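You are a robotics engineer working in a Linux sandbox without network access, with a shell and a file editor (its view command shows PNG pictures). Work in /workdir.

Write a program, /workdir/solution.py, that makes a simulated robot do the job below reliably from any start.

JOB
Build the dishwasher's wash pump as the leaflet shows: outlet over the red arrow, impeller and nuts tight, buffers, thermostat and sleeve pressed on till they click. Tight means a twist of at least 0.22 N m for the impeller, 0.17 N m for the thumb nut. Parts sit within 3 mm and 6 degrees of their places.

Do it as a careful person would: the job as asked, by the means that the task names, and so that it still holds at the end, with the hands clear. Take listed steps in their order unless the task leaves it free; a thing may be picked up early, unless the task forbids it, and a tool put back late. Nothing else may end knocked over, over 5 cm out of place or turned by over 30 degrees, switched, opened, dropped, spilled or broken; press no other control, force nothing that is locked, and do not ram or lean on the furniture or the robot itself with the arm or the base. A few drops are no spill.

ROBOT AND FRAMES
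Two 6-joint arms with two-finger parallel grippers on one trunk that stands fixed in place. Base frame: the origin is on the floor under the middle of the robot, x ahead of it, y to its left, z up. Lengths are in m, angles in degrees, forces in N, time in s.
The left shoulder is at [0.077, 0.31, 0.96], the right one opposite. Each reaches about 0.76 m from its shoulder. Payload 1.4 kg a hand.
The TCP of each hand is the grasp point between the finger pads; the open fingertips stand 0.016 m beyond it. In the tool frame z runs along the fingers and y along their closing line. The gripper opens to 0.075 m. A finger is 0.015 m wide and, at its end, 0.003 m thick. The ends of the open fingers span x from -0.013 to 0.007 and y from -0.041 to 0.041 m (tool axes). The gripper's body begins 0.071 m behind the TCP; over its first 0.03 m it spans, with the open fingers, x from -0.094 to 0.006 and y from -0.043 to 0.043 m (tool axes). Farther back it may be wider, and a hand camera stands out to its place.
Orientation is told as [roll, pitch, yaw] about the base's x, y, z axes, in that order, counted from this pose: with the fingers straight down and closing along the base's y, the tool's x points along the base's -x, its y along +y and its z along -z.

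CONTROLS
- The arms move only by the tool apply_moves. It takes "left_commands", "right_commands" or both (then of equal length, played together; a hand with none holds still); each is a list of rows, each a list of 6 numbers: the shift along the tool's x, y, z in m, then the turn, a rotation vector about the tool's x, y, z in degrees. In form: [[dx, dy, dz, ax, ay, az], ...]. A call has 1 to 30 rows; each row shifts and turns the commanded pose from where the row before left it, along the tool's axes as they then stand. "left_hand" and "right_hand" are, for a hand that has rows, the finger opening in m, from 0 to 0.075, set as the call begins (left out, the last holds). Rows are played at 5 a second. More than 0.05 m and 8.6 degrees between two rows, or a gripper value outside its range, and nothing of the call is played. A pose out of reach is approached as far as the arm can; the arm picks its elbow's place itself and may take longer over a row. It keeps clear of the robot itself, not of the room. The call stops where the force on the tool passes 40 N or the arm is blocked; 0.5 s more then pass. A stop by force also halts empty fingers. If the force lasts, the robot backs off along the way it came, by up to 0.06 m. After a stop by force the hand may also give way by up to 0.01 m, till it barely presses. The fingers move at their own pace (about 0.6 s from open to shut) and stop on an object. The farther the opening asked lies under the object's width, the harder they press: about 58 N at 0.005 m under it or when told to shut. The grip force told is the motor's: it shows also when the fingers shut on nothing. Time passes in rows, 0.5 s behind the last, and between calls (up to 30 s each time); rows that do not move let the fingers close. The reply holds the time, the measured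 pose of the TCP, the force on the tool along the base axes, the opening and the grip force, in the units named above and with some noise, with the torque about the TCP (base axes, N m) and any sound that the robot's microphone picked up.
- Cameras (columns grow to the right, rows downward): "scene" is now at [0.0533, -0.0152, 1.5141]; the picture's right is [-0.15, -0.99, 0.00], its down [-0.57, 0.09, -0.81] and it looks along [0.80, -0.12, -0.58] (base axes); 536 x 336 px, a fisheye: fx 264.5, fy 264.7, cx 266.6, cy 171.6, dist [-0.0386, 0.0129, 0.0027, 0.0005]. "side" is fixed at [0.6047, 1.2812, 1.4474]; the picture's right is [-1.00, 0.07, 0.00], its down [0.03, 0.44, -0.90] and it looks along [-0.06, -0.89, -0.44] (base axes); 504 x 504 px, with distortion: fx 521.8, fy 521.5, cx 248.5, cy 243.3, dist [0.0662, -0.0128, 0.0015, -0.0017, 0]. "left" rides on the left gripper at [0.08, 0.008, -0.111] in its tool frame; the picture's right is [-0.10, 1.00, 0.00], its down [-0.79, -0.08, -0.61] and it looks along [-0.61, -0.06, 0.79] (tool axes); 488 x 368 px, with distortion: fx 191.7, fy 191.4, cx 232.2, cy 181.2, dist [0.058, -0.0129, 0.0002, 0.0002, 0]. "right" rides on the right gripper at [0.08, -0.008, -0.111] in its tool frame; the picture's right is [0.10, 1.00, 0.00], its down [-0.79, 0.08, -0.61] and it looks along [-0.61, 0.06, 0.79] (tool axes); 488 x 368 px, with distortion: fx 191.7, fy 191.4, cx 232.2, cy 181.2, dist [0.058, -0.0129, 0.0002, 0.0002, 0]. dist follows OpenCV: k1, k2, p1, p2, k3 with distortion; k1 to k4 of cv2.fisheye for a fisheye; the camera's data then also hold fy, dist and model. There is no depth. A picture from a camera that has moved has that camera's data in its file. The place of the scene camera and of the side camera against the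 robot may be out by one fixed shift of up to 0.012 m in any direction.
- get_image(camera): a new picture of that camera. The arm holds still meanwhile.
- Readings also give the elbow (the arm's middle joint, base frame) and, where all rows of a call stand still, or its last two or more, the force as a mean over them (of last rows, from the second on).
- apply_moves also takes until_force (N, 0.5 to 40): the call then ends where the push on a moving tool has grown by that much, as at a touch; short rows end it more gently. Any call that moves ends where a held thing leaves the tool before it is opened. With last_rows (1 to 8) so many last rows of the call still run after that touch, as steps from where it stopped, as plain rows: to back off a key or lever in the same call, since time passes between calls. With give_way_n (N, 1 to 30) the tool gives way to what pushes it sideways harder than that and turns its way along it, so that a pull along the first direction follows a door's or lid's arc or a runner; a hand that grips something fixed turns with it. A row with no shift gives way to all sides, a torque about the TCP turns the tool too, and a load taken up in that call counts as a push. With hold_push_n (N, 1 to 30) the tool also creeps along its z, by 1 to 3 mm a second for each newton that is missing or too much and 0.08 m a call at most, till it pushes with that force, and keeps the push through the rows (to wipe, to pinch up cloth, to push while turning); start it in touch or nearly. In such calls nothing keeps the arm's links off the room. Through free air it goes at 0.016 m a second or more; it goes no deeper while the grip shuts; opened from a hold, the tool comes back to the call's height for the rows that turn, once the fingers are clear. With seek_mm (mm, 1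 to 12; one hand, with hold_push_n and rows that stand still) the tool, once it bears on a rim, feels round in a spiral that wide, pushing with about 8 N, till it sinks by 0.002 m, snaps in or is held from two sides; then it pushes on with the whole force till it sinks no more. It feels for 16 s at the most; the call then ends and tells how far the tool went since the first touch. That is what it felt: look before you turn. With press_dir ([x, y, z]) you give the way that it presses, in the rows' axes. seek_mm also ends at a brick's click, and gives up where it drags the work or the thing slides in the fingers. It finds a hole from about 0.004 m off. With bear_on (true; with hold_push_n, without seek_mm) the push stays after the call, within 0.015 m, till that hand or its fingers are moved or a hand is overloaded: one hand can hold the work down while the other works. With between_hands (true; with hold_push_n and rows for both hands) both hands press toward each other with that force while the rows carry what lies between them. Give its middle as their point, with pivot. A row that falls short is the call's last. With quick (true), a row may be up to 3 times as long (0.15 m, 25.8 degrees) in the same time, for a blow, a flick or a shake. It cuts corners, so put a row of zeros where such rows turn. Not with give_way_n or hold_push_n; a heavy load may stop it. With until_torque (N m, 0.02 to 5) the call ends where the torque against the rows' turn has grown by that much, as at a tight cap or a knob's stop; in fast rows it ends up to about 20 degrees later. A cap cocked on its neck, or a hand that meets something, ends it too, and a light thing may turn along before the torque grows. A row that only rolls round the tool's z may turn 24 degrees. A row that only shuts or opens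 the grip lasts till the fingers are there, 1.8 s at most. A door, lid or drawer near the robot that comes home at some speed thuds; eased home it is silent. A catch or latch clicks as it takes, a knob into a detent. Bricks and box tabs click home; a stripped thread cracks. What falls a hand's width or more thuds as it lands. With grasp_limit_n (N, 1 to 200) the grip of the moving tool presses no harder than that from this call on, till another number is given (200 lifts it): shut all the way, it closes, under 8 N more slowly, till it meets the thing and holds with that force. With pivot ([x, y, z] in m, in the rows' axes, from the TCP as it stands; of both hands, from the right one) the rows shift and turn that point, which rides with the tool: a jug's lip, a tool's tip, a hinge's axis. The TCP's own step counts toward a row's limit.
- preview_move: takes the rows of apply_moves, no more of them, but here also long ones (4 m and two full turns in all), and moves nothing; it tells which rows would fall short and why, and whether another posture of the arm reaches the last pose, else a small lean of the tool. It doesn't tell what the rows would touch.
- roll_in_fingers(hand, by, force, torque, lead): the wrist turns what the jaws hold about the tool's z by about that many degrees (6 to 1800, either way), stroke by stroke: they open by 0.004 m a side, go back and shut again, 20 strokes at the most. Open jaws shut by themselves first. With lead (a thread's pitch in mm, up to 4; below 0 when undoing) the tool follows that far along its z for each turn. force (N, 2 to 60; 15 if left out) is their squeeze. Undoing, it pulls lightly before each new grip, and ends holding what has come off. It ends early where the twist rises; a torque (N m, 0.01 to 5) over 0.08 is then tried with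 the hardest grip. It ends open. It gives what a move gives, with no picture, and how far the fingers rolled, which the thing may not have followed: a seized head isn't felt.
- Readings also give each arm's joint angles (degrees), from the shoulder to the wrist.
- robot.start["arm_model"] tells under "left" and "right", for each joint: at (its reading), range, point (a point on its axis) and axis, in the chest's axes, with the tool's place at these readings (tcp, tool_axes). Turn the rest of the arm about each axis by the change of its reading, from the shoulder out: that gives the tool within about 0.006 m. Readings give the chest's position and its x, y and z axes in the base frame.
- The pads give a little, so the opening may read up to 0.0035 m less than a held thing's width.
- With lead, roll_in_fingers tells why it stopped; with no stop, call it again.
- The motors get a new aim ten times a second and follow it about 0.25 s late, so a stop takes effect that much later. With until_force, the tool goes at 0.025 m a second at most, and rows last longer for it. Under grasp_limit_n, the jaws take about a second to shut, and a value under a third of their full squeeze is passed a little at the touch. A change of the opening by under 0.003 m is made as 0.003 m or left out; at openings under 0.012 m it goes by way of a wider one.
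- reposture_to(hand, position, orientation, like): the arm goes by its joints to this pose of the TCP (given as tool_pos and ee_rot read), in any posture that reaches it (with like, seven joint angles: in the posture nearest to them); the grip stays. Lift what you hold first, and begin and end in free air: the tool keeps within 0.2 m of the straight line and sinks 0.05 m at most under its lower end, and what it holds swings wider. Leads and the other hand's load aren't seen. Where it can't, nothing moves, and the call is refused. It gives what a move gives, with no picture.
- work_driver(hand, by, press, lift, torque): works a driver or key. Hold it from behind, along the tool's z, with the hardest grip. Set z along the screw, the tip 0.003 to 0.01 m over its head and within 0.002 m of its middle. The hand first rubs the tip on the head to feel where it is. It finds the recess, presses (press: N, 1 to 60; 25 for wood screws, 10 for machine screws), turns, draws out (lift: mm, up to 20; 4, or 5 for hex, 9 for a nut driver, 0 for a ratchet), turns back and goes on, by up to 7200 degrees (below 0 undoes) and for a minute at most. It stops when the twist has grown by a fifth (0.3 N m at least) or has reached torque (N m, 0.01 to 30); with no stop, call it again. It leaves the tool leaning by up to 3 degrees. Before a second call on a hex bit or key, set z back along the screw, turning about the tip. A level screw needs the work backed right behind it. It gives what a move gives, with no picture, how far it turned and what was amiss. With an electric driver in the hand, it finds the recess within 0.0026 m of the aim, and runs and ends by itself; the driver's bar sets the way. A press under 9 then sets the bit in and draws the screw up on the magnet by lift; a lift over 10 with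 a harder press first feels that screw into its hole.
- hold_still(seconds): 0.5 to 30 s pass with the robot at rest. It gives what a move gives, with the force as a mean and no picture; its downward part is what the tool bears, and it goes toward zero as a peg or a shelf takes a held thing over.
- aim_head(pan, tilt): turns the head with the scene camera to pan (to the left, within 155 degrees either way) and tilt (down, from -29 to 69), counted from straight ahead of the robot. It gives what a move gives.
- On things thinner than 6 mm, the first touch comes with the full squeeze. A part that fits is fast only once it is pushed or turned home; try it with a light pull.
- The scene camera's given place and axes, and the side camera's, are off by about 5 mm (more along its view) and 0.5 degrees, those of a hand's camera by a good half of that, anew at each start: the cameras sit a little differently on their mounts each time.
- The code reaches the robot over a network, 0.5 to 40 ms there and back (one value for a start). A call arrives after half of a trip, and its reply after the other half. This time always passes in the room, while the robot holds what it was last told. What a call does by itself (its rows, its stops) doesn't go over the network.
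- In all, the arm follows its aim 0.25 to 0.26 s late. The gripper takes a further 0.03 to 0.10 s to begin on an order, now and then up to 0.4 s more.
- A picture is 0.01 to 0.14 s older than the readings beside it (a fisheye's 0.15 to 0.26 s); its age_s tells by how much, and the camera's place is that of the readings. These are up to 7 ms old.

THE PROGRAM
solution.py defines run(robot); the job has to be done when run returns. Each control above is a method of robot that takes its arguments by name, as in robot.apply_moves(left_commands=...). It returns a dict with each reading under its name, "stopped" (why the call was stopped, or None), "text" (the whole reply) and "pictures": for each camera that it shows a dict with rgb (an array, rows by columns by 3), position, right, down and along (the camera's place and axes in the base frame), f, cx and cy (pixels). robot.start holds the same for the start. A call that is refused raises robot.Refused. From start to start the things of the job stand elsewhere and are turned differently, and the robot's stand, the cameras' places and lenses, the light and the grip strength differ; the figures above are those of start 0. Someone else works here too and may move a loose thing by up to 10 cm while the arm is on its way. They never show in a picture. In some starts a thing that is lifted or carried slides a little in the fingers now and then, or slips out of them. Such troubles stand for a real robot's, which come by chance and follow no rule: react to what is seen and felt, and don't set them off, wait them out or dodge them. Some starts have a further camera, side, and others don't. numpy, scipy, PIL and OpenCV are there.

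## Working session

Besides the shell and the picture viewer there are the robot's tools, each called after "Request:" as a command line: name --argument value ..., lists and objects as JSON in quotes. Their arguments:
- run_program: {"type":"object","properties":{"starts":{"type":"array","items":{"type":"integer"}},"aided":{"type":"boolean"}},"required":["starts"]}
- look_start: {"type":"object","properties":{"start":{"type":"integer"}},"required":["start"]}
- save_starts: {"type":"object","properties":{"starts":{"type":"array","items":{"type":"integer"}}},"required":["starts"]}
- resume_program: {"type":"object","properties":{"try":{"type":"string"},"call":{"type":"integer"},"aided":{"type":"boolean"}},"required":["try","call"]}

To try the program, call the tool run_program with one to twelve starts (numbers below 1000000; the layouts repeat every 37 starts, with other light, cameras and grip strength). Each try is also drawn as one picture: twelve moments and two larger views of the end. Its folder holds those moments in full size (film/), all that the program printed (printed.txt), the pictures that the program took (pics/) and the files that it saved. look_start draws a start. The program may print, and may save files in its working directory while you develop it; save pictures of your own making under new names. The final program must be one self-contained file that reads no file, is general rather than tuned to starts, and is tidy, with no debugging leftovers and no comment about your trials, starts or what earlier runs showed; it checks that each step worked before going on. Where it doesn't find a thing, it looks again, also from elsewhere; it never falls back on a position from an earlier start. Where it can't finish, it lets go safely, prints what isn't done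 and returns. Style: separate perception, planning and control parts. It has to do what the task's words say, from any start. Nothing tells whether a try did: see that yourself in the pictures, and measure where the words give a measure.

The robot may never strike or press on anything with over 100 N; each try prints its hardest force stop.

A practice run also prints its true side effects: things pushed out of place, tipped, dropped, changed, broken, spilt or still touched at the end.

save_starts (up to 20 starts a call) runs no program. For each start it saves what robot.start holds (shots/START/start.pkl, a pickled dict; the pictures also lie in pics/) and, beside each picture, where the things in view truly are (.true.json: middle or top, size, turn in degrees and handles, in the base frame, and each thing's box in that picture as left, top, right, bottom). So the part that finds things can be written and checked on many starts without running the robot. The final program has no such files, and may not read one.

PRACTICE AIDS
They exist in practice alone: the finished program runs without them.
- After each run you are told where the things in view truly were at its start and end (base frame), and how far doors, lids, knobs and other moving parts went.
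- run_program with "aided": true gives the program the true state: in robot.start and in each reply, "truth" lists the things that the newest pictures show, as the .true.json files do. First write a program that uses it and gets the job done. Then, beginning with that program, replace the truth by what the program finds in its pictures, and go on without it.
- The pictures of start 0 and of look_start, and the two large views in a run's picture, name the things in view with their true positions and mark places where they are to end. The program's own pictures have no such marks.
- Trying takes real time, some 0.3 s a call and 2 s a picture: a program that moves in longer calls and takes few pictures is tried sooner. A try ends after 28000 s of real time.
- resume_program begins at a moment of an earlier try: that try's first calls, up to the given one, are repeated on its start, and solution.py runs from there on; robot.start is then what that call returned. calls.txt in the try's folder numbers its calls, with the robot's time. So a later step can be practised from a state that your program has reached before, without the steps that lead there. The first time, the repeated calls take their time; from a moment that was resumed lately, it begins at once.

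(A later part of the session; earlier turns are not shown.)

```bash
cd /workdir && cat src/g_control.py src/h_moves.py; sed -n 150,166p src/b_models.py
```

```text
# =============================================================================================
# Control: joint moves that make up for friction and softness
# =============================================================================================

ROWS_PER_CALL = 30
FRICTION = np.array([.3, .8, .7, .5, .4, .4]) * DEG  # how far each joint trails its aim
STIFFNESS = np.array([1.25, 1.25, 1.25, .29, .29, .29]) / DEG  # N m per radian


class Arm:
    """One arm's readings and aims, as joint angles."""

    def __init__(self, side, reply):
        self.side = side
        self.q = self.aim = reported_joints(reply, side)
        self.trail = {-1: -FRICTION.copy(), 1: FRICTION.copy()}
        self.sense = np.zeros(6)

    def expected_trail(self, sense):
        return np.where(sense > 0, self.trail[1], self.trail[-1])

    def aims_along(self, path):
        """Aims under which the joints follow a path; also which way each joint moved last."""
        aim, last, sense, aims = self.aim, self.q, np.zeros(6), []
        for q in path:
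            moving = abs(q - last) > .03 * DEG
            sense = np.where(moving, np.sign(q - last), sense)
            last = np.where(moving, q, last)
            aim = np.where(sense != 0, last + self.expected_trail(sense), aim)
            aims.append(aim)
        return aims, sense

    def learn_trail(self, sense):
        """After a move through free air, how far the joints trail shows their friction."""
        surprise = np.clip(self.aim - self.q - self.expected_trail(sense), -.4 * DEG, .4 * DEG)
        for way, trail in self.trail.items():
            trail += surprise * np.where(sense == way, .7, .15) * (sense != 0)

    def lead_for(self, q, force, point):
        """How far the aims must lie ahead of q to push with a force at a point of the tool."""
        slope = jacobian(self.side, q, transform(forward(self.side, q), point))
        return slope[:3].T @ force / 1000 / STIFFNESS

    def rows_to(self, aims):
        """Rows of apply_moves that lead through the aims."""
        rows, last = [], forward(self.side, self.aim)
        for aim in aims:
            goal = forward(self.side, aim)
            gap = difference(goal, last)
            count = int(max(norm(gap[:3]) / 49.5, norm(gap[3:]) / (8.55 * DEG))) + 1
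            for step in [between(last, goal, (k + 1) / count) for k in range(count)]:
                change = inverse(last) @ step
                rows.append(np.r_[change[:3, 3] / 1000, rotation_vector(change[:3, :3]) / DEG])
                last = step
            self.aim = aim
        return [row.tolist() for row in rows]


class Rig:
    """The robot's controls; every reply is passed on to the world's estimate."""

    def __init__(self, robot, world):
        self.robot, self.world = robot, world
        self.arms = {side: Arm(side, robot.start) for side in SIGN}
        self.reply, self.clicks = robot.start, 0
        self.take(robot.start)

    def take(self, reply):
        self.reply = reply
        self.clicks += any(sound in str(reply.get('heard')) for sound in ('snap', 'click'))
        for side, arm in self.arms.items():
            q = reported_joints(reply, side)
            arm.sense = np.where(abs(q - arm.q) > .15 * DEG, np.sign(q - arm.q), arm.sense)
            arm.q = q
            self.world.joints_moved(side, q, arm.sense, reply[side + '_grip_width'] * 1000)
        return reply

    def play(self, aims, **options):
        """Plays aims for one arm or both."""
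        rows = {side: self.arms[side].rows_to(aims[side]) for side in aims}
        length = max(map(len, rows.values()))
        for first in range(0, length, ROWS_PER_CALL):
            commands = {side + '_commands': (own + [[0.] * 6] * (length - len(own)))
                        [first:first + ROWS_PER_CALL] for side, own in rows.items()}
            reply = self.take(self.robot.apply_moves(**commands, **options))
            if reply['stopped'] or any('out of reach' in key for key in reply):
                note('cut', reply['stopped'], [(k, v) for k, v in reply.items() if 'reach' in k])
                for side in aims:
                    self.settle_aim(side)
                raise Trouble(reply['stopped']) if reply['stopped'] else Crowded('a move fell short')

    def glide(self, paths, free=True, opening=None):
        """Moves along joint paths; `free` says that nothing can be in the way."""
        plans = {side: self.arms[side].aims_along(path) for side, path in paths.items()}
        options = {} if opening is None else {side + '_hand': opening / 1000 for side in paths}
        self.play({side: aims for side, (aims, _) in plans.items()}, **options)
        for side, (_, sense) in plans.items() if free else ():
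            self.arms[side].learn_trail(sense)

    def settle_aim(self, side):
        """Makes the robot's own aim equal to the one kept here."""
        arm = self.arms[side]
        tool = forward(side, arm.q)
        angles = Rotation.from_matrix(tool[:3, :3] @ FINGERS_DOWN).as_euler('xyz', degrees=True)
        arm.aim = arm.q
        try:
            self.take(self.robot.reposture_to(hand=side, position=(tool[:3, 3] / 1000).tolist(),
                                              orientation=angles.tolist()))
        except self.robot.Refused:
            pass

    def ease(self, side):
        """Takes the push off a tool that bears on something."""
        arm = self.arms[side]
        for _ in range(3):
            lead = arm.aim - arm.q
            self.play({side: [arm.q + lead / 2, arm.q]})
            if abs(lead).max() < 4 * DEG:
                break

    def grip(self, side, opening, squeeze=None):
        """Sets the fingers' opening and returns the one that they reach."""
        options = {side + '_hand': opening / 1000}
        if squeeze:
            options['grasp_limit_n'] = squeeze
        self.play({side: [self.arms[side].aim] * 2}, **options)
        return self.world.hands[side].opening

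    def force(self, side):
        """The push on the tool, as a mean if the last rows stood still."""
        return np.array(self.reply.get(side + '_mean force', self.reply[side + '_ft_force']))

    def twist(self, side):
        """The torque (N m) that resists the tool's turning clockwise about the vertical."""
        return self.reply[side + '_torque'][2]

    def picture(self, name):
        picture = self.robot.get_image(camera=name)['pictures'][name]
        camera = self.world.cameras[name]
        if name == 'scene':
            camera.local, self.world.known = reported_camera(picture), {}
        return View(picture, camera)

    def head_picture(self, pan, tilt):
        self.take(self.robot.aim_head(pan=pan, tilt=tilt))
        self.take(self.robot.hold_still(seconds=.5))
        return self.picture('scene')


# =============================================================================================
# Skills: moving the hands and looking
# =============================================================================================

JOINT_SETS = [list(joints) for count in range(1, 7) for joints in itertools.combinations(range(6), count)]
# Places over a tray (x, y in the bench's frame, for the left side), distances and turns to look from.
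SURVEY = [(-85, 320, 330, 0), (55, 290, 260, -10), (-110, 420, 240, 15), (-130, 260, 230, -10),
          (40, 440, 260, 10), (-150, 80, 260, 0), (-30, 300, 210, 30), (60, 120, 280, 0)]


class Mover:
    """Moves of the hands, and the looks that keep the estimate up to date."""

    def __init__(self, robot):
        self.world = World(robot.start)
        self.rig, self.planner = Rig(robot, self.world), Planner(self.world)

    def tool(self, side):
        return self.world.pose(self.world.hands[side])

    def held(self, side):
        return next((t for t in self.world.things if t.parent is self.world.hands[side]), None)

    def look(self, side, *wanted, seek=False):
        """Takes a picture with a hand's camera; with `seek`, also looks for the lost parts."""
        finder = Finder(self.world, self.rig.picture(side))
        merits = finder.update([thing for thing in wanted if thing.parent is not None])
        if seek:
            finder.find([part for part in self.world.parts if part.parent is None])
        return merits

    def watch(self, thing, *others):
        """Looks at a thing with each hand's camera that has it in sight; its best merit."""
        merits = [self.look(side, thing, *others).get(thing, 0) for side in SIGN
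                  if thing.parent is not None and self.planner.in_sight(side, thing)]
        return max(merits, default=0)

    def slide(self, side, tool, pace=1., free=True, opening=None):
        path = self.planner.straight(side, self.tool(side), tool, pace)
        self.rig.glide({side: path}, free, opening)

    def lift(self, side, height, pace=1.):
        """Straight up, as far toward this height as the arm reaches."""
        for share in (1, .75, .5, .25):
            goal = raised(self.tool(side), height * share)
            if self.world.joints_for(side, goal)[1] > -4:
                return self.slide(side, goal, pace)

    def go(self, side, tool, opening=None):
        """Travels to a pose. If need be the other arm makes way, and this one goes round by its parking place."""
        path = self.planner.route(side, tool)
        for hindrance in (OTHER[side], side, OTHER[side]):
            if path is None and self.park(hindrance):
                path = self.planner.route(side, tool)
        if path is None:
            raise Crowded('there is no free way for the %s arm' % side)
        self.rig.glide({side: path}, opening=opening)

    def go_both(self, tools, opening=None):
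        """Both arms travel, at the same time if their ways keep apart."""
        paths = {side: self.planner.route(side, tool) for side, tool in tools.items()}
        if None not in paths.values() and self.planner.keep_apart(paths):
            return self.rig.glide(paths, opening=opening)
        for side in sorted(tools, key=lambda side: paths[side] is None):
            self.go(side, tools[side], opening)

    @staticmethod
    def parking(side):
        return pose((250, 520 * SIGN[side], 990), hand_axes(35 * DEG * SIGN[side], 15 * DEG))

    def park(self, side):
        """Takes an arm out of the way, if need be after a step aside. True if it could."""
        sidesteps = [pose((x, y * SIGN[side], z)) @ self.tool(side)
                     for x, y, z in ((0, 90, 20), (-60, 40, 20), (-40, 0, 70), (40, 60, 20))]
        for sidestep in [None] + sidesteps:
            if sidestep is not None:
                reachable = self.planner.margin(side, [sidestep]) > LEAST_MARGIN
                path = self.planner.route(side, sidestep) if reachable else None
                if path is None:
                    continue
                self.rig.glide({side: path})
            path = self.planner.route(side, self.parking(side))
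            if path is not None:
                self.rig.glide({side: path})
                return True
        return False

    def creep(self, side, point, twist, radius=0., free=True):
        """A small move of a point that rides with the hand, by the joints that make it most
        exactly. The turn about the vertical counts as it shows at the given radius."""
        world, arm = self.world, self.rig.arms[side]
        base, true = world.arm_frame(side), arm.q + world.hands[side].bend(world.state, arm.q)
        slope = np.kron(np.eye(2), base[:3, :3]) @ jacobian(side, true, transform(inverse(base), point))
        weights = np.array([1, 1, .4, 14, 14, radius + 3])
        slope, wanted = slope * weights[:, None], twist * weights
        options = []
        for joints in JOINT_SETS:
            step = np.zeros(6)
            step[joints] = np.linalg.solve(slope[:, joints].T @ slope[:, joints] + 20 * np.eye(len(joints)),
                                           slope[:, joints].T @ wanted)
            turning_back = step * (arm.aim - arm.q) < 0
            scatter = np.where(turning_back, (.2, .1, .1, .07, .07, .07), .03) * (step != 0) * DEG
            options.append((norm(slope @ step - wanted) ** 2 + norm(norm(slope.T) * scatter) ** 2, step))
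        step, before = min(options, key=lambda option: option[0])[1], arm.q
        self.rig.glide({side: [arm.q + step * share for share in ((.7, 1) if twist[2] < -2 else (1,))]}, free)
        note('creep', twist[:3], 'dq', step / DEG, 'miss', (arm.q - before - step) / DEG, (slope @ (arm.q - before) - wanted)[:3] / weights[:3])

    def push(self, side, tool, force, point):
        """Aims at a pose and pushes beyond it with a force that acts at a point of the tool."""
        arm = self.rig.arms[side]
        q = self.world.joints_for(side, tool)[0]
        lead = arm.lead_for(arm.q, force, point)
        aim = q + lead + np.clip(lead + q - arm.q, arm.trail[-1], arm.trail[1])
        self.rig.play({side: [(arm.aim + aim) / 2, aim, aim, aim]})

    def find_bench(self):
        """Takes the arms out of the head's view and finds the trays and the motor."""
        world, rig = self.world, self.rig
        for side in SIGN:
            Fitter(world, View(rig.robot.start['pictures'][side], world.cameras[side])).fit(
                [world.hands[side].fingers])
            rig.settle_aim(side)
        rig.glide({side: self.planner.straight(side, self.tool(side), pose((0, 80 * sign, 10)) @ self.parking(side))
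                   for side, sign in SIGN.items()})
        if not any(find_bench(world, view) and Finder(world, view).find_motor() for view in self.head_views()):
            raise Trouble('the bench with the motor is not in sight')

    def head_views(self):
        for pan, tilt in ((0, 62), (0, 50), (25, 55), (-25, 55)):
            yield self.rig.head_picture(pan, tilt)

    def find_motor(self):
        """Makes sure of the motor's place from the head, and looks for it if it has been moved."""
        world = self.world
        self.go_both({side: self.parking(side) for side in SIGN})
        for view in self.head_views():
            finder, before = Finder(world, view), world.snapshot()
            if finder.merit(world.motor) > SEEN:
                return
            world.restore(before)
            if finder.find_motor():
                return
        raise Trouble('the motor is not in sight')

    def survey(self, enough):
        """Looks over the bench from one place after another till `enough` says so."""
        world = self.world
        for x, y, distance, turn in SURVEY:
            tools = {side: self.planner.viewpoint(
                side, transform(world.pose(world.bench), (x, y * sign, 0)), distance, turn * sign * DEG)
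                for side, sign in SIGN.items()}
            tools = {side: tool for side, tool in tools.items() if tool is not None}
            for group in [tools] if y > 200 else [{side: tool} for side, tool in tools.items()]:
                if group and not enough():
                    self.go_both(group, FULL_OPENING)
                    for side in group:
                        self.look(side, seek=True)
                    note('survey missing', [p.name for p in world.parts if p.parent is None])

    def inspect(self, side, thing, distance=230., turn=0.):
        """Takes a look at a thing from near by; its merit there."""
        middle = transform(self.world.pose(thing), thing.shape.middle)
        tool = self.planner.viewpoint(side, middle, distance, turn)
        if tool is None:
            return 0
        self.go(side, tool)
        return self.look(side, thing).get(thing, 0)


        slab_outline(BASE_HALF, 0, BASE_TOP, 4)
        + [Line(ARROW[k - 1], ARROW[k]) for k in range(3)], folds=1),
    'buffer': Shape([Tube(4.2, 11, 0, 1, 'B'), Tube(4.2, 11.7, 1, 5.5, 'TBS'), Tube(0, 11, 5.5, 12.7),
                     Tube(0, 11.2, 12.7, 16.5, 'TS'), Tube(0, 10, 16.5, 19.6, 'TS')]),
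    'capacitor': Shape([Tube(0, 14, 0, 51.8, 'TBS'), Tube(0, 14, 31.8, 44, 'TB'),
                        Tube(0, 11.9, 51, 51.9, 'T'), Tube(0, 5, 52, 60)]),
    'slinger': Shape([Tube(4.5, 12, 0, 3, 'TB'), Tube(4.5, 7.5, 3, 9, 'TtS')]),
    'seal plate': Shape(
        [Tube(5.1, 46.1, 0, 4.6, 'TtB'), Tube(37, 40, 4.5, 13.1, 'TtB'), Tube(38, 39, 13.1, 14),
         Tube(11, 14.9, 4.5, 10.2, 'Tt')]
        + [Tube(3.2, 9.55, 0, 4.45, 'TtB', *stud) for stud in STUDS], folds=3),
    'seal seat': Shape([Tube(4.9, 10.5, 0, 8.2, 'TBS'), Tube(4.9, 10.2, 8.2, 12.2, 'TtS')]),
    'spring seal': Shape([Tube(4.5, 11.5, 10.8, 14.2, 'TtBS'), Tube(4.5, 9.7, 0, 4, 'BS'),
                          Tube(4.5, 10.2, 4, 10.8), Tube(4.5, 11.2, 5, 9.8)]),
    'impeller': Shape([Tube(4.3, 26, 0, 4.2, 'TB'), Tube(15, 26, 13.9, 17.2, 'TtB'),
                       Tube(15, 22, 4.2, 13.9)]),
    'gasket': Shape([Tube(40.3, 45.5, 1.8, 2.2, 'Tt'), Tube(41.2, 44.7, 0, 4)]),
```

```bash
cd /workdir && cat src/e_find.py; cat lib.py
```

```text
def find_bench(world, view, cell=6.):
    """Places the bench, and the trays on it, by the two green patches that the head sees."""
    xs, ys = np.arange(0, 1000, cell), np.arange(-900, 900, cell)
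    grid = np.stack(np.meshgrid(xs, ys, TABLE_HEIGHT + TRAY_FLOOR, indexing='ij'), -1)[:, :, 0]
    pixels = view.project(transform(inverse(world.pose(view.camera)), grid))
    red, green, blue = np.moveaxis(view.read(view.rgb, pixels), -1, 0)
    greenness = (green - np.maximum(red, blue)) / (green + 10)
    greenness = np.clip((greenness - .02) / .07, 0, 1) * view.contains(pixels)
    patch = np.stack(np.meshgrid(np.arange(-45, 46), np.arange(-85, 86), 0, indexing='ij'), -1)
    best, found = .2, None
    for turn in np.arange(-20, 21, 2) * DEG:
        points = patch[:, :, 0] @ rotation(Z * turn) * cell
        trays = sum(np.all(abs(points - middle)[..., :2] < TRAY_HALF, axis=-1)
                    for middle in TRAYS.values())
        score = cv2.filter2D(greenness.astype(np.float32), -1, (trays * 2. - 1) / trays.sum(),
                             borderType=cv2.BORDER_CONSTANT)
        i, j = np.unravel_index(score.argmax(), score.shape)
        if score[i, j] > best:
            best, found = score[i, j], pose((xs[i], ys[j], TABLE_HEIGHT), rotation(Z * turn))
    if found is not None:
        world.put(world.bench, None, found, spread(12, 0, 0, 1.5))
        for tray in world.trays:
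            world.put(tray, world.bench, pose(TRAYS[tray.name]), spread(4, .05, .02, .5))
        Fitter(world, view).fit(world.trays)
    return found is not None


def resting_ways(name):
    """Groups of poses in which a part may rest over a spot; those of a group differ by a turn."""
    shape = SHAPES[name]
    if name == 'thermostat':
        lying = pose(Z * shape.radius, rotation(Y * 90 * DEG)) @ pose(-Z * PAINT[name][0].height)
        return [[turned(Z * a * DEG) @ lying for a in range(0, 360, 20)], [pose(Z)]]
    if name == 'gasket':
        return [[pose(Z * GASKET_RAILS)], [pose()]]
    return [[turned(Z * a * DEG) for a in range(0, 360 // shape.folds if shape.folds else 1, 12)]]


class Finder(Fitter):
    """Finds things in one picture, and judges whether they are where they are believed to be."""

    RANGE = 480.

    def pixels_of(self, points):
        return self.view.project(transform(inverse(self.world.pose(self.view.camera)), points))

    def colour_match(self, thing):
        """How well the picture has the thing's colours where they should show."""
        world, view, matches = self.world, self.view, []
        for patch in PAINT.get(thing.name, ()):
            points = transform(world.pose(thing), ring(patch.radius, patch.height))
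            pixels = self.pixels_of(points)
            shown = view.contains(pixels) & ~self.hidden(points, world.place(view.camera), thing)
            if shown.sum() > 2:
                matches.append(view.read(view.likeness(patch), pixels[shown][None]).mean())
        return np.mean(matches) if matches else 1.

    def share_in_view(self, thing):
        world = self.world
        cloud = thing.shape.cloud[::len(thing.shape.cloud) // 60 + 1]
        points, eye = transform(world.pose(thing), cloud), world.place(self.view.camera)
        seen = transform(inverse(world.pose(self.view.camera)), points)
        return np.mean(self.view.contains(self.view.project(seen)) & (seen[:, 2] > .45 * norm(seen))
                       & (norm(seen) < self.RANGE) & ~self.hidden(points, eye, thing))

    def merit(self, thing):
        """Fits a thing with all that rides on it; how believable the result is, from 0 to 1."""
        quality = self.fit(self.world.family(thing)).get(thing, 0)
        return quality * (.4 + .6 * self.colour_match(thing))

    def best_fit(self, thing, guesses, deviation):
        """Tries poses in the room for a thing; the best merit with its pose. Changes nothing."""
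        world, before, results = self.world, self.world.snapshot(), [(0, None)]
        for guess in guesses:
            world.lay(thing, guess, deviation)
            merit = self.merit(thing) * min(1, self.share_in_view(thing) + .35)
            results.append((merit, world.pose(thing)))
            world.restore(before)
        return max(results, key=lambda result: result[0])

    def free_spots(self, cell=2.5):
        """Places on the bench and the trays that are in the picture and near enough."""
        world = self.world
        grid = np.stack(np.meshgrid(np.arange(TABLE_FRONT, LEAFLET_FOOT, cell),
                                    np.arange(-TABLE_SIDE, TABLE_SIDE, cell), 0), -1).reshape(-1, 3)
        spots = transform(world.pose(world.bench), grid)
        seen = transform(inverse(world.pose(self.view.camera)), spots)
        spots = spots[(norm(seen) < self.RANGE) & (seen[:, 2] > .45 * norm(seen))]
        spots = spots[self.view.contains(self.pixels_of(spots))]
        for thing in world.found():
            if thing.name in PAINT and thing.parent is world.bench:
                spots = spots[norm((spots - world.place(thing))[:, :2]) > .8 * thing.shape.radius]
        spots[:, 2] = world.support_height(spots)
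        return spots

    def likely_spots(self, name, rest, spots, count):
        """The spots where a part's colour and the edge of its rim show best."""
        view, patch = self.view, PAINT[name][0]
        likeness = cv2.dilate(view.likeness(patch), np.ones((2, 2), np.uint8))
        points = spots[:, None] + transform(rest, ring(patch.radius, patch.height))
        colour = np.zeros(0)
        for batch in np.array_split(points, len(points) // 30000 + 1):
            colour = np.r_[colour, view.read(likeness, self.pixels_of(batch)).mean(axis=1)]
        chosen = np.argsort(-colour)[:20000]
        chosen = chosen[colour[chosen] > .35]
        spots, score = spots[chosen], colour[chosen]
        if len(spots) and tilt_of(rest) < .1:
            tube = min(SHAPES[name].tubes, key=lambda t: abs(t.top - patch.height)
                       + 9 * (not t.inner <= patch.radius <= t.outer))
            rim = self.pixels_of(spots[:, None] + transform(rest, ring(tube.outer, tube.top, 24)))
            along = np.roll(rim, 1, axis=1) - np.roll(rim, -1, axis=1)
            score = score * view.edge_score(rim, along[..., ::-1] * (1, -1), 1) / 24
        best = []
        while len(best) < count and len(spots) and score.max() > .17:
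            best.append(spots[score.argmax()])
            apart = norm(spots - best[-1]) > 12
            spots, score = spots[apart], score[apart]
        return best

    def likely_turns(self, thing, poses):
        """Of poses that differ by a turn, the few that agree best with the picture."""
        world, before, scores = self.world, self.world.snapshot(), []
        for guess in poses if len(poses) > 2 else ():
            world.lay(thing, guess, np.zeros(6))
            lines = self.linearise(self.sample([thing]), world.state)
            scores.append(self.colour_match(thing) * sum(
                self.view.edge_score(pixels[None], normals, 2)[0] / len(pixels)
                for pixels, normals, *_ in lines))
        world.restore(before)
        return [poses[k] for k in np.argsort(scores)[-2 - len(poses) // 8:]] or poses

    def on_rim(self, thing, place):
        """Could a part at this place be lying partly on a tray's rim?"""
        return abs(self.world.tray_margin(place) - 1.5) < thing.shape.radius + 1.5

    def candidates(self, thing, spots):
        for poses in resting_ways(thing.name):
            for spot in self.likely_spots(thing.name, poses[0], spots, 2 + 2 * PARTS.count(thing.name)):
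                guesses = self.likely_turns(thing, [pose(spot) @ rest for rest in poses])
                deviation = spread(3, .3, .3, 8 * (len(poses) > 1))
                merit, there = self.best_fit(thing, guesses, deviation)
                if thing.shape.radius < 25 and self.on_rim(thing, spot):
                    tilted, other = self.best_fit(thing, [raised(g, 3) for g in guesses],
                                                  deviation + spread(1, 3, 15, 0))
                    if tilted > merit + .05:
                        merit, there, deviation = tilted - .05, other, deviation + spread(1, 3, 10, 0)
                if merit > SEEN:
                    yield merit, thing.name, there, deviation

    def find(self, things):
        """Looks for these lost parts; each place goes to the kind that explains it best."""
        world, spots = self.world, self.free_spots()
        kinds = {thing.name: thing for thing in things}
        found = [c for thing in kinds.values() if len(spots) for c in self.candidates(thing, spots)]
        for merit, name, there, deviation in sorted(found, key=lambda c: -c[0]):
            thing = next((t for t in things if t.name == name and t.parent is None), None)
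            if thing and not self.overlaps(SHAPES[name], there):
                before = world.snapshot()
                world.lay(thing, there, deviation)
                if self.merit(thing) * min(1, self.share_in_view(thing) + .35) < SEEN:
                    world.restore(before)
                else:
                    thing.votes = 0.
                    self.check_turn(thing)

    def shown_values(self, image, thing, points, default):
        """The mean of an image at those of a thing's points that are in sight."""
        world = self.world
        points = transform(world.pose(thing), points)
        pixels = self.pixels_of(points)
        shown = self.view.contains(pixels) & ~self.hidden(points, world.place(self.view.camera))
        return np.mean(np.where(shown, self.view.read(image, pixels[None])[0], default))

    def outlet_score(self, housing):
        """The socket's dark mouth and the outlet's grey tell apart the three turns of the lugs."""
        mouth = ring(2.2, 61.3) + (*SOCKET, 0)
        outlet = transform(OUTLET, [(-13.5, 0, z) for z in np.linspace(56, 72, 6)])
        return (self.shown_values(self.view.likeness(PAINT['housing'][0]), housing, outlet, .6)
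                - self.shown_values(self.view.tones[..., 0], housing, mouth, 3.6))

    def check_turn(self, thing):
        """Weighs the turns in which a thing has nearly the same outline, and takes the likeliest."""
        world, local, before = self.world, thing.local, self.world.snapshot()
        if thing.name == 'housing':
            turns, score = [turned(Z * k * 120 * DEG) for k in range(3)], self.outlet_score
        elif thing.name == 'thermostat' and tilt_of(local) > 60 * DEG:
            body = pose(Z * PAINT[thing.name][0].height)
            turns, score = [pose(), body @ turned(local[2, :3] * np.pi) @ inverse(body)], self.merit
        else:
            return
        scores = []
        for turn in turns:
            thing.local, world.known = local @ turn, {}
            world.loosen(thing, spread(1, 0, 0, 3))
            scores.append(score(thing))
            world.restore(before)
        nearness = min(200 / norm(world.relative(thing, self.view.camera)[:3, 3]), 1.3) ** 2
        votes = .7 * thing.votes + nearness * (np.array(scores) - np.mean(scores))
        note('turns', thing.name, np.array(scores), votes)
        thing.votes, thing.local = np.roll(votes, -votes.argmax()), local @ turns[votes.argmax()]

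    def find_motor(self):
        """Looks for the motor all over the mat."""
        world = self.world
        guesses = [world.pose(world.bench) @ pose((x, y, 0))
                   for x in range(-150, 91, 30) for y in range(-90, 91, 30)]
        self.RANGE = np.inf
        merit, there = self.best_fit(world.motor, guesses, spread(12, .05, .02, 5))
        note('motor', merit)
        if merit > SEEN:
            world.lay(world.motor, there, spread(5, .05, .02, 2))
            self.fit(world.family(world.motor))
        return merit > SEEN

    def overlaps(self, shape, there):
        world, middle = self.world, transform(there, shape.middle)
        local = transform(inverse(world.pose(world.motor)), middle)
        return (world.motor.parent is not None and np.all(abs(local[:2]) < BASE_HALF)) or any(
            norm((transform(world.pose(other), other.shape.middle) - middle)[:2])
            < .8 * (min(shape.radius, 46) + min(other.shape.radius, 46))
            for other in world.parts if other.parent is world.bench)

    def refit(self, thing, merit):
        """Lets a thing that may have been nudged or have slipped settle anew, if that fits better."""
        world, before = self.world, self.world.snapshot()
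        if thing.parent is world.bench:
            world.loosen(thing, spread(7, .2, .1, 3 if thing.shape.radius > 40 else 12))
        elif isinstance(thing.parent, Hand):
            world.loosen(thing, SLIDE * 4)
        else:
            world.loosen(thing, spread(1.5, 3, 4, 1))
        better = self.merit(thing)
        if better > max(merit + .08, SEEN):
            note('refit', thing.name, merit, better, difference(thing.local, dict((t, l) for t, _, l in before[2])[thing]) / np.repeat([1, DEG], 3))
            return better
        world.restore(before)
        return merit

    def update(self, wanted=()):
        """Fits all things in view and looks for the parts that are not where they were.
        Returns the merit of each thing that shows well enough to be judged."""
        world, camera = self.world, self.view.camera
        hand = camera.parent
        if isinstance(hand, Hand) and hand.opening > FULL_OPENING - .5:
            self.fit([hand.fingers])
        shown = [sample.thing for sample in self.sample(world.found())]
        doubts = {thing: world.doubt(thing, camera) for thing in shown}
        resting = [thing for thing in shown if not isinstance(thing.parent, Hand)]
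        surest = min((doubts[thing] for thing in resting), default=0)
        anchors = [thing for thing in resting if doubts[thing] < 1.5 * surest + .7]
        quality = self.fit(anchors)
        for thing in sorted(set(shown) - set(anchors), key=doubts.get):
            quality.update(self.fit([thing]))
        merits = {}
        for thing in quality:
            if self.share_in_view(thing) > (.3 if thing in wanted else .7):
                merits[thing] = quality[thing] * (.4 + .6 * self.colour_match(thing))
                if thing in wanted or merits[thing] < SEEN and thing.parent is world.bench:
                    merits[thing] = self.refit(thing, merits[thing])
                if thing in wanted and not isinstance(thing.parent, Hand):
                    self.check_turn(thing)
        for thing in world.parts:
            if thing.parent is world.bench and thing in merits:
                thing.misses = thing.misses + 1 if merits[thing] < GONE else 0
                if thing.misses > (thing not in wanted):
                    note('lost', thing.name, merits[thing])
                    thing.parent, thing.misses = None, 0
                    self.find([thing])
        return merits


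import glob,pickle,json,sys,time
for _f in sorted(glob.glob('/workdir/src/[a-y]_*.py'))+['/workdir/src/dev.py']: exec(compile(open(_f).read(),_f,'exec'))
np.set_printoptions(precision=2,suppress=True,linewidth=200)
from geo import start,truth,save,tile,loadpic
def overlay(world,view,things,box=None,f=3,gamma=.7,flip=True,dots=True):
    im=(255*(view.rgb/255)**gamma).astype(np.uint8);W,H=view.size
    F=Fitter(world,view);S=F.sample(things);px=np.concatenate([l[0] for l in F.linearise(S,world.state)]) if S else np.zeros((0,2))
    if flip: im=im[::-1,::-1];px=np.array([W-1,H-1])-px
    if box is None: box=(0,0,W,H)
    x0,y0,x1,y1=box;im=cv2.resize(np.ascontiguousarray(im[y0:y1,x0:x1]),None,fx=f,fy=f,interpolation=cv2.INTER_CUBIC)
    if dots:
        for u in (px-[x0,y0]+.5)*f-.5: cv2.circle(im,(int(u[0]*16),int(u[1]*16)),int(5*f+2),(255,0,255),-1,cv2.LINE_AA,4)
    return im
def readlog(d):
    f=open(f'/workdir/runs/{d}/log.pkl','rb');L=[]
    while True:
        try: L.append(pickle.load(f))
        except EOFError: return L
def plot(series,name='v/a.png',n=3,size=(520,360)):
    ims=[];C=[(200,0,0),(0,140,0),(0,0,220),(200,120,0),(160,0,160),(0,150,150),(90,90,90)]*3
    for title,sets in series:
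        im=np.full((size[1],size[0],3),255,np.uint8);A=np.concatenate([np.c_[x,y] for x,y in sets]);lo,hi=A.min(0),A.max(0)+1e-9
        f=lambda p:((p-lo)/(hi-lo)*(size[0]-40,-(size[1]-50))+(20,size[1]-20)).astype(int)
        z=f(np.zeros(2));cv2.line(im,(0,int(z[1])),(size[0],int(z[1])),(200,200,200));cv2.line(im,(int(z[0]),0),(int(z[0]),size[1]),(200,200,200))
        for (x,y),c in zip(sets,C):
            for p in f(np.c_[x,y]): cv2.circle(im,tuple(map(int,p)),2,c,-1)
        cv2.putText(im,f'{title} x[{lo[0]:.2f},{hi[0]:.2f}] y[{lo[1]:.2f},{hi[1]:.2f}]',(4,16),0,.5,(0,0,0));ims.append(im)
    save(name,tile(ims,n))
NAMES={'wash motor':'motor','slinger ring':'slinger','housing gasket':'gasket','pump housing':'housing','motor capacitor':'capacitor','thumb nut':'nut','inlet sleeve':'sleeve','rubber buffer':'buffer'}
def truth_poses(s):
    out=[]
    for t in truth(s%37):
        n=NAMES.get(t['name'],t['name']);c=np.array(t['centre'])*1000;R=rotation(Z*(t['yaw']+90)*DEG)
        if n=='seal plate': c-=R@[10,0,0]
        if n=='housing': c-=R@[10,-7.5,0]
        out.append((n,c,t))
    return out
class Replay:
    def __init__(s,L): s.L=L;s.start=L[0][2]
def replay(d):
    L=readlog(d);w=World(L[0][2]);rig=Rig(Replay(L),w)
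    def pics():
        for name,kw,r in L[1:]:
            if name!='get_image': rig.take(r);continue
            rig.robot.get_image=lambda camera:r
            yield kw['camera'],rig.picture(kw['camera'])
    return w,rig,pics()
def crop(w,v,th,size=200,dots=True,things=None,margin=1.5,gamma=.7):
    c=transform(w.relative(th,v.camera),th.shape.middle);u=v.project(c)
    r=int(np.clip(np.hypot(th.shape.radius,th.shape.height/2)*margin*v.focal[0]/max(c[2],30),12,170));W,H=v.size
    x,y=int(W-1-u[0]),int(H-1-u[1]);x=int(np.clip(x,r,W-r));y=int(np.clip(y,r,H-r));f=size/(2*r)
    im=(255*(v.rgb/255)**gamma).astype(np.uint8)[::-1,::-1];im=cv2.resize(np.ascontiguousarray(im[y-r:y+r,x-r:x+r]),(size,size),interpolation=cv2.INTER_CUBIC)
    F=Fitter(w,v);S=F.sample(things or [th])
    if dots and S:
        for k,l in enumerate(F.linearise(S,w.state)):
            for p in (np.array([W-1,H-1])-l[0]-[x-r,y-r]+.5)*f-.5: cv2.circle(im,(int(p[0]*16),int(p[1]*16)),14,(255,0,255) if S[k].thing is th else (0,255,255),-1,cv2.LINE_AA,4)
    return im
def lags(d):
    L=readlog(d);cmd={h:reported_tool(L[0][2],h) for h in SIGN}
    for n,(name,kw,r) in enumerate(L[1:],1):
        if name=='reposture_to': cmd[kw['hand']]=pose(np.array(kw['position'])*1000,Rotation.from_euler('xyz',kw['orientation'],degrees=True).as_matrix()@FINGERS_DOWN)
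        if name!='apply_moves': continue
        for h in SIGN:
            if h+'_commands' in kw:
                for row in kw[h+'_commands']: cmd[h]=cmd[h]@pose(np.array(row[:3])*1000,rotation(np.array(row[3:])*DEG))
                yield n,h,cmd[h],r
def looks(d):
    L=readlog(d);f=open(f'/workdir/runs/{d}/looks.pkl','rb');w=World(start(int(d.split('start')[1])%37) if 'pictures' not in L[0][2] or len(L[0][2]['pictures'])<3 else L[0][2])
    while True:
        try: n,cam,wanted,a,b=pickle.load(f)
        except EOFError: return
        b['cov']=a['cov'];yield n,w,(lambda:View(L[n][2]['pictures'][cam],w.cameras[cam])),[w.things[k] for k in wanted],a,b
def show(items,size=260,n=6,name='v/a.png',raw=False,margin=1.5):
    ims=[]
    for d,ns in items:
        for k,w,v,wanted,a,b in looks(d):
            if k in ns and wanted:
                load_world(w,b);v=v();th=wanted[0]
                if th.parent is None: load_world(w,a)
                if raw: ims.append(crop(w,v,th,size,False,margin=margin))
                ims.append(crop(w,v,th,size,things=w.found(),margin=margin));cv2.putText(ims[-1],f'{d[9:]}:{k}{v.camera.name[0]}',(3,14),0,.5,(255,255,0))
    save(name,tile(ims,n))
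def upright(w,v,th,size=300,margin=1.35,dots=True,gamma=.6,things=None):
    # virtual pinhole looking at the part, its axis up
    C=w.relative(th,v.camera);m=transform(C,th.shape.middle);z=m/norm(m);up=C[:3,2]-z*(C[:3,2]@z);up/=norm(up);x=np.cross(z,up);R=np.c_[x,-up,z]
    half=np.hypot(th.shape.radius,th.shape.height/2)*margin/norm(m);g=(np.arange(size)+.5)/size*2-1
    rays=np.stack(np.meshgrid(g*half,g*half,1.),-1)[:,:,0]@R.T*100
    im=(255*(np.clip(v.read(v.rgb,v.project(rays),cv2.INTER_CUBIC),0,255)/255)**gamma).astype(np.uint8)
    if dots:
        for S in Fitter(w,v).sample(things or [th]):
            p=transform(w.relative(S.thing,v.camera),S.points)@R
            for u in (p[:,:2]/p[:,2:]/half+1)/2*size-.5: cv2.circle(im,(int(u[0]*16),int(u[1]*16)),14,(255,0,255) if S.thing is th else (0,255,255),-1,cv2.LINE_AA,4)
    cv2.putText(im,f'{size/2/half/norm(m):.1f}px/mm',(3,size-5),0,.4,(255,255,0))
    return im
def ups(items,size=300,n=4,name='v/a.png',raw=True,dots=True,margin=1.3,gamma=.6):
    ims=[]
    for d,ns in items:
        for k,w,v,wanted,a,b in looks(d):
            if k in ns and wanted:
                load_world(w,b);v=v();th=wanted[0]
                if th.parent is None: load_world(w,a)
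                for o in [False]*raw+[True]*dots: ims.append(upright(w,v,th,size,margin,o,gamma,w.found()))
                cv2.putText(ims[-1],f'{d[9:]}:{k}{v.camera.name[0]}',(3,14),0,.5,(255,255,0))
    save(name,tile(ims,n))
def spot(w,v,base,p,half=14,size=240,dots=False,gamma=.6):
    th=Node.__new__(Node);th.name='x';th.parent=base;th.local=pose(np.subtract(p,(0,0,half/2)));th.slots=w.floor.slots;th.shape=Shape([Tube(0,half*.86,0,half)])
    return upright(w,v,th,size,1,dots,gamma,w.found())
def spots(items,p,half=14,size=240,n=6,dots=False,name='v/a.png'):
    ims=[]
    for d,ns in items:
        for k,w,v,wanted,a,b in looks(d):
            if k in ns:
                load_world(w,b);v=v()
                for o in {False,dots}: ims.append(spot(w,v,w.motor,p,half,size,o))
                cv2.putText(ims[-1],f'{d[9:]}:{k}{v.camera.name[0]}',(3,14),0,.5,(255,255,0))
    if name: save(name,tile(ims,n))
    return ims
```

```bash
cd /workdir && ls runs | tail -8; grep -E 'range|turn |tighten|RESULT|STEP|TROUBLE|SOUND|cut' runs/012_start15/notes.txt | sed -n '/STEP 7/,/STEP 8/p' | cut -c1-170; echo; grep -E 'range|turn |tighten|RESULT|STEP|TROUBLE|SOUND|cut|gripped' runs/012_start2/notes.txt | sed -n '/STEP 7/,/STEP 8/p' | cut -c1-170 | head -40
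```

```text
011_start21
011_start3
011_start4
011_start7
012_start15
012_start2
012_start3
012_start7
 371  421.8 STEP 7 impeller 810.04 58.23
 384  438.4 cut stopped in row 5 (right hand): the held thing left the tool; the commanded pose is now the measured one []
 385  439.1 TROUBLE stopped in row 5 (right hand): the held thing left the tool; the commanded pose is now the measured one
 429  500.1 range -100.00 20.00
 431  503.6 turn 50.00 h 3.88 tq [0.03, -0.1, 0.09] lag 0.09 w 51.30
 432  506.1 turn 100.00 h 3.99 tq [0.06, -0.01, 0.11] lag -0.38 w 51.30
 437  516.4 turn 160.00 h 3.90 tq [0.01, -0.05, 0.1] lag -0.40 w 50.90
 438  518.5 turn 190.00 h 3.95 tq [-0.01, 0.02, 0.01] lag -0.15 w 50.90
 439  520.5 turn 220.00 h 3.50 tq [0.07, -0.04, 0.07] lag -0.09 w 50.90
 444  530.6 turn 280.00 h 3.23 tq [0.02, -0.14, 0.04] lag -0.05 w 50.90
 445  532.5 turn 310.00 h 3.34 tq [0.02, -0.02, 0.07] lag -0.09 w 50.90
 446  534.5 turn 340.00 h 3.21 tq [0.03, -0.08, 0.07] lag -0.24 w 50.90
 451  544.6 turn 400.00 h 2.75 tq [0.05, -0.08, 0.07] lag -0.51 w 51.30
 452  546.6 turn 430.00 h 2.28 tq [-0.01, -0.01, 0.09] lag -0.01 w 51.30
 453  548.5 turn 460.00 h 2.37 tq [0.06, 0.16, -0.02] lag -0.00 w 51.30
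 458  558.6 turn 520.00 h 2.45 tq [0.11, -0.18, 0.05] lag 0.19 w 51.30
 459  560.6 turn 550.00 h 2.65 tq [0.06, 0.02, 0.11] lag 0.10 w 51.30
 460  562.5 turn 580.00 h 2.14 tq [-0.02, -0.26, 0.09] lag 0.19 w 51.30
 465  572.6 turn 640.00 h 2.69 tq [0.03, -0.04, 0.06] lag -0.19 w 50.90
 466  574.6 turn 670.00 h 1.89 tq [0.01, -0.21, 0.06] lag -0.11 w 50.90
 467  576.5 turn 700.00 h 1.97 tq [-0.02, 0.14, 0.03] lag -0.02 w 50.90
 472  586.9 turn 760.00 h 2.00 tq [0.02, -0.04, 0.1] lag -0.30 w 51.30
 473  588.8 turn 790.00 h 1.80 tq [0.01, 0.14, 0.05] lag -0.03 w 51.30
 474  590.7 turn 820.00 h 1.89 tq [0.1, 0.23, 0.0] lag -0.13 w 51.30
 479  601.0 turn 880.00 h 1.22 tq [0.09, -0.09, 0.07] lag -0.09 w 51.30
 480  602.9 turn 910.00 h 1.00 tq [-0.03, -0.16, 0.02] lag 0.21 w 50.90
 481  605.1 turn 940.00 h 1.18 tq [0.01, -0.09, -0.06] lag 0.46 w 50.90
 486  615.2 turn 1000.00 h 1.31 tq [-0.07, -0.02, 0.07] lag -0.15 w 51.30
 487  617.1 turn 1030.00 h 0.84 tq [-0.01, -0.08, 0.05] lag 0.02 w 51.30
 488  619.1 turn 1060.00 h 0.41 tq [0.04, 0.03, 0.02] lag 0.06 w 51.30
 493  629.9 turn 1120.00 h -1.35 tq [0.05, -0.12, 0.28] lag -1.16 w 50.90
 495  631.9 tighten -42.00 h -1.46 tq [0.24, -0.17, 0.4] lag -1.37 w 50.50 37.60
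 503  636.6 RESULT impeller merit 0.63 [ 0.75 -0.66  0.21] [0.26 0.01 0.  ] z 92.71
 503  636.6 STEP 8 gasket 1318.90 73.98

 583  699.2 STEP 7 impeller 1180.77 103.81
 595  714.0 gripped impeller 51.10 21.70
 616  733.2 range -120.00 60.00
 618  736.9 turn 60.00 h 4.28 tq [-0.04, -0.06, 0.08] lag -0.42 w 51.10
 619  739.6 turn 120.00 h 4.45 tq [-0.01, -0.05, 0.04] lag -0.62 w 51.10
 623  748.8 gripped impeller 51.10 16.30
 624  751.5 turn 180.00 h 4.31 tq [0.2, 0.1, 0.06] lag -0.29 w 51.10
 625  754.2 turn 240.00 h 3.66 tq [0.04, -0.07, 0.11] lag -0.33 w 51.10
 626  757.0 turn 300.00 h 3.41 tq [-0.04, -0.21, 0.05] lag -0.58 w 51.10
 630  766.4 gripped impeller 51.10 16.00
 631  769.1 turn 360.00 h 3.66 tq [-0.14, -0.05, 0.03] lag -0.47 w 51.10
 632  771.9 turn 420.00 h 3.06 tq [0.06, -0.18, 0.05] lag -0.24 w 51.10
 633  774.6 turn 480.00 h 2.43 tq [0.02, 0.01, 0.09] lag -0.66 w 51.10
 637  783.6 gripped impeller 51.10 12.90
 638  786.3 turn 540.00 h 2.57 tq [0.14, 0.09, 0.02] lag -0.34 w 51.10
 639  789.0 turn 600.00 h 1.62 tq [0.03, -0.11, 0.05] lag -0.27 w 51.10
 640  791.8 turn 660.00 h 0.96 tq [0.0, -0.11, 0.08] lag -0.38 w 51.10
 644  800.8 gripped impeller 51.50 11.10
 645  803.5 turn 720.00 h 2.02 tq [0.15, -0.03, 0.05] lag -0.13 w 51.50
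 646  806.2 turn 780.00 h 1.40 tq [-0.01, -0.08, 0.09] lag -0.12 w 51.50
 647  809.0 turn 840.00 h 0.81 tq [-0.02, -0.06, 0.03] lag -0.62 w 51.50
 651  817.9 gripped impeller 51.50 12.00
 652  820.6 turn 900.00 h 1.12 tq [0.04, -0.03, 0.04] lag -0.38 w 51.50
 653  823.4 turn 960.00 h 0.21 tq [0.05, -0.05, 0.07] lag -0.33 w 51.50
 654  826.1 turn 1020.00 h -0.01 tq [0.0, 0.0, 0.02] lag -0.70 w 51.50
 658  835.1 gripped impeller 51.50 11.90
 659  837.8 turn 1080.00 h 0.58 tq [0.01, 0.04, 0.14] lag -1.22 w 51.50
 660  840.6 turn 1140.00 h -0.10 tq [-0.02, 0.03, 0.16] lag -0.95 w 47.60
 661  842.6 cut stopped in row 5 (left hand): the held thing left the tool; the commanded pose is now the measured one []
 662  843.3 TROUBLE stopped in row 5 (left hand): the held thing left the tool; the commanded pose is now the measured one
 694  889.2 TROUBLE the impeller is not to be found
 725  933.5 TROUBLE the impeller is not to be found
 756  977.8 TROUBLE the impeller is not to be found
 787 1022.8 TROUBLE the impeller is not to be found
 818 1067.6 TROUBLE the impeller is not to be found
 849 1112.6 TROUBLE the impeller is not to be found
 880 1157.1 TROUBLE the impeller is not to be found
 911 1201.5 TROUBLE the impeller is not to be found
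```

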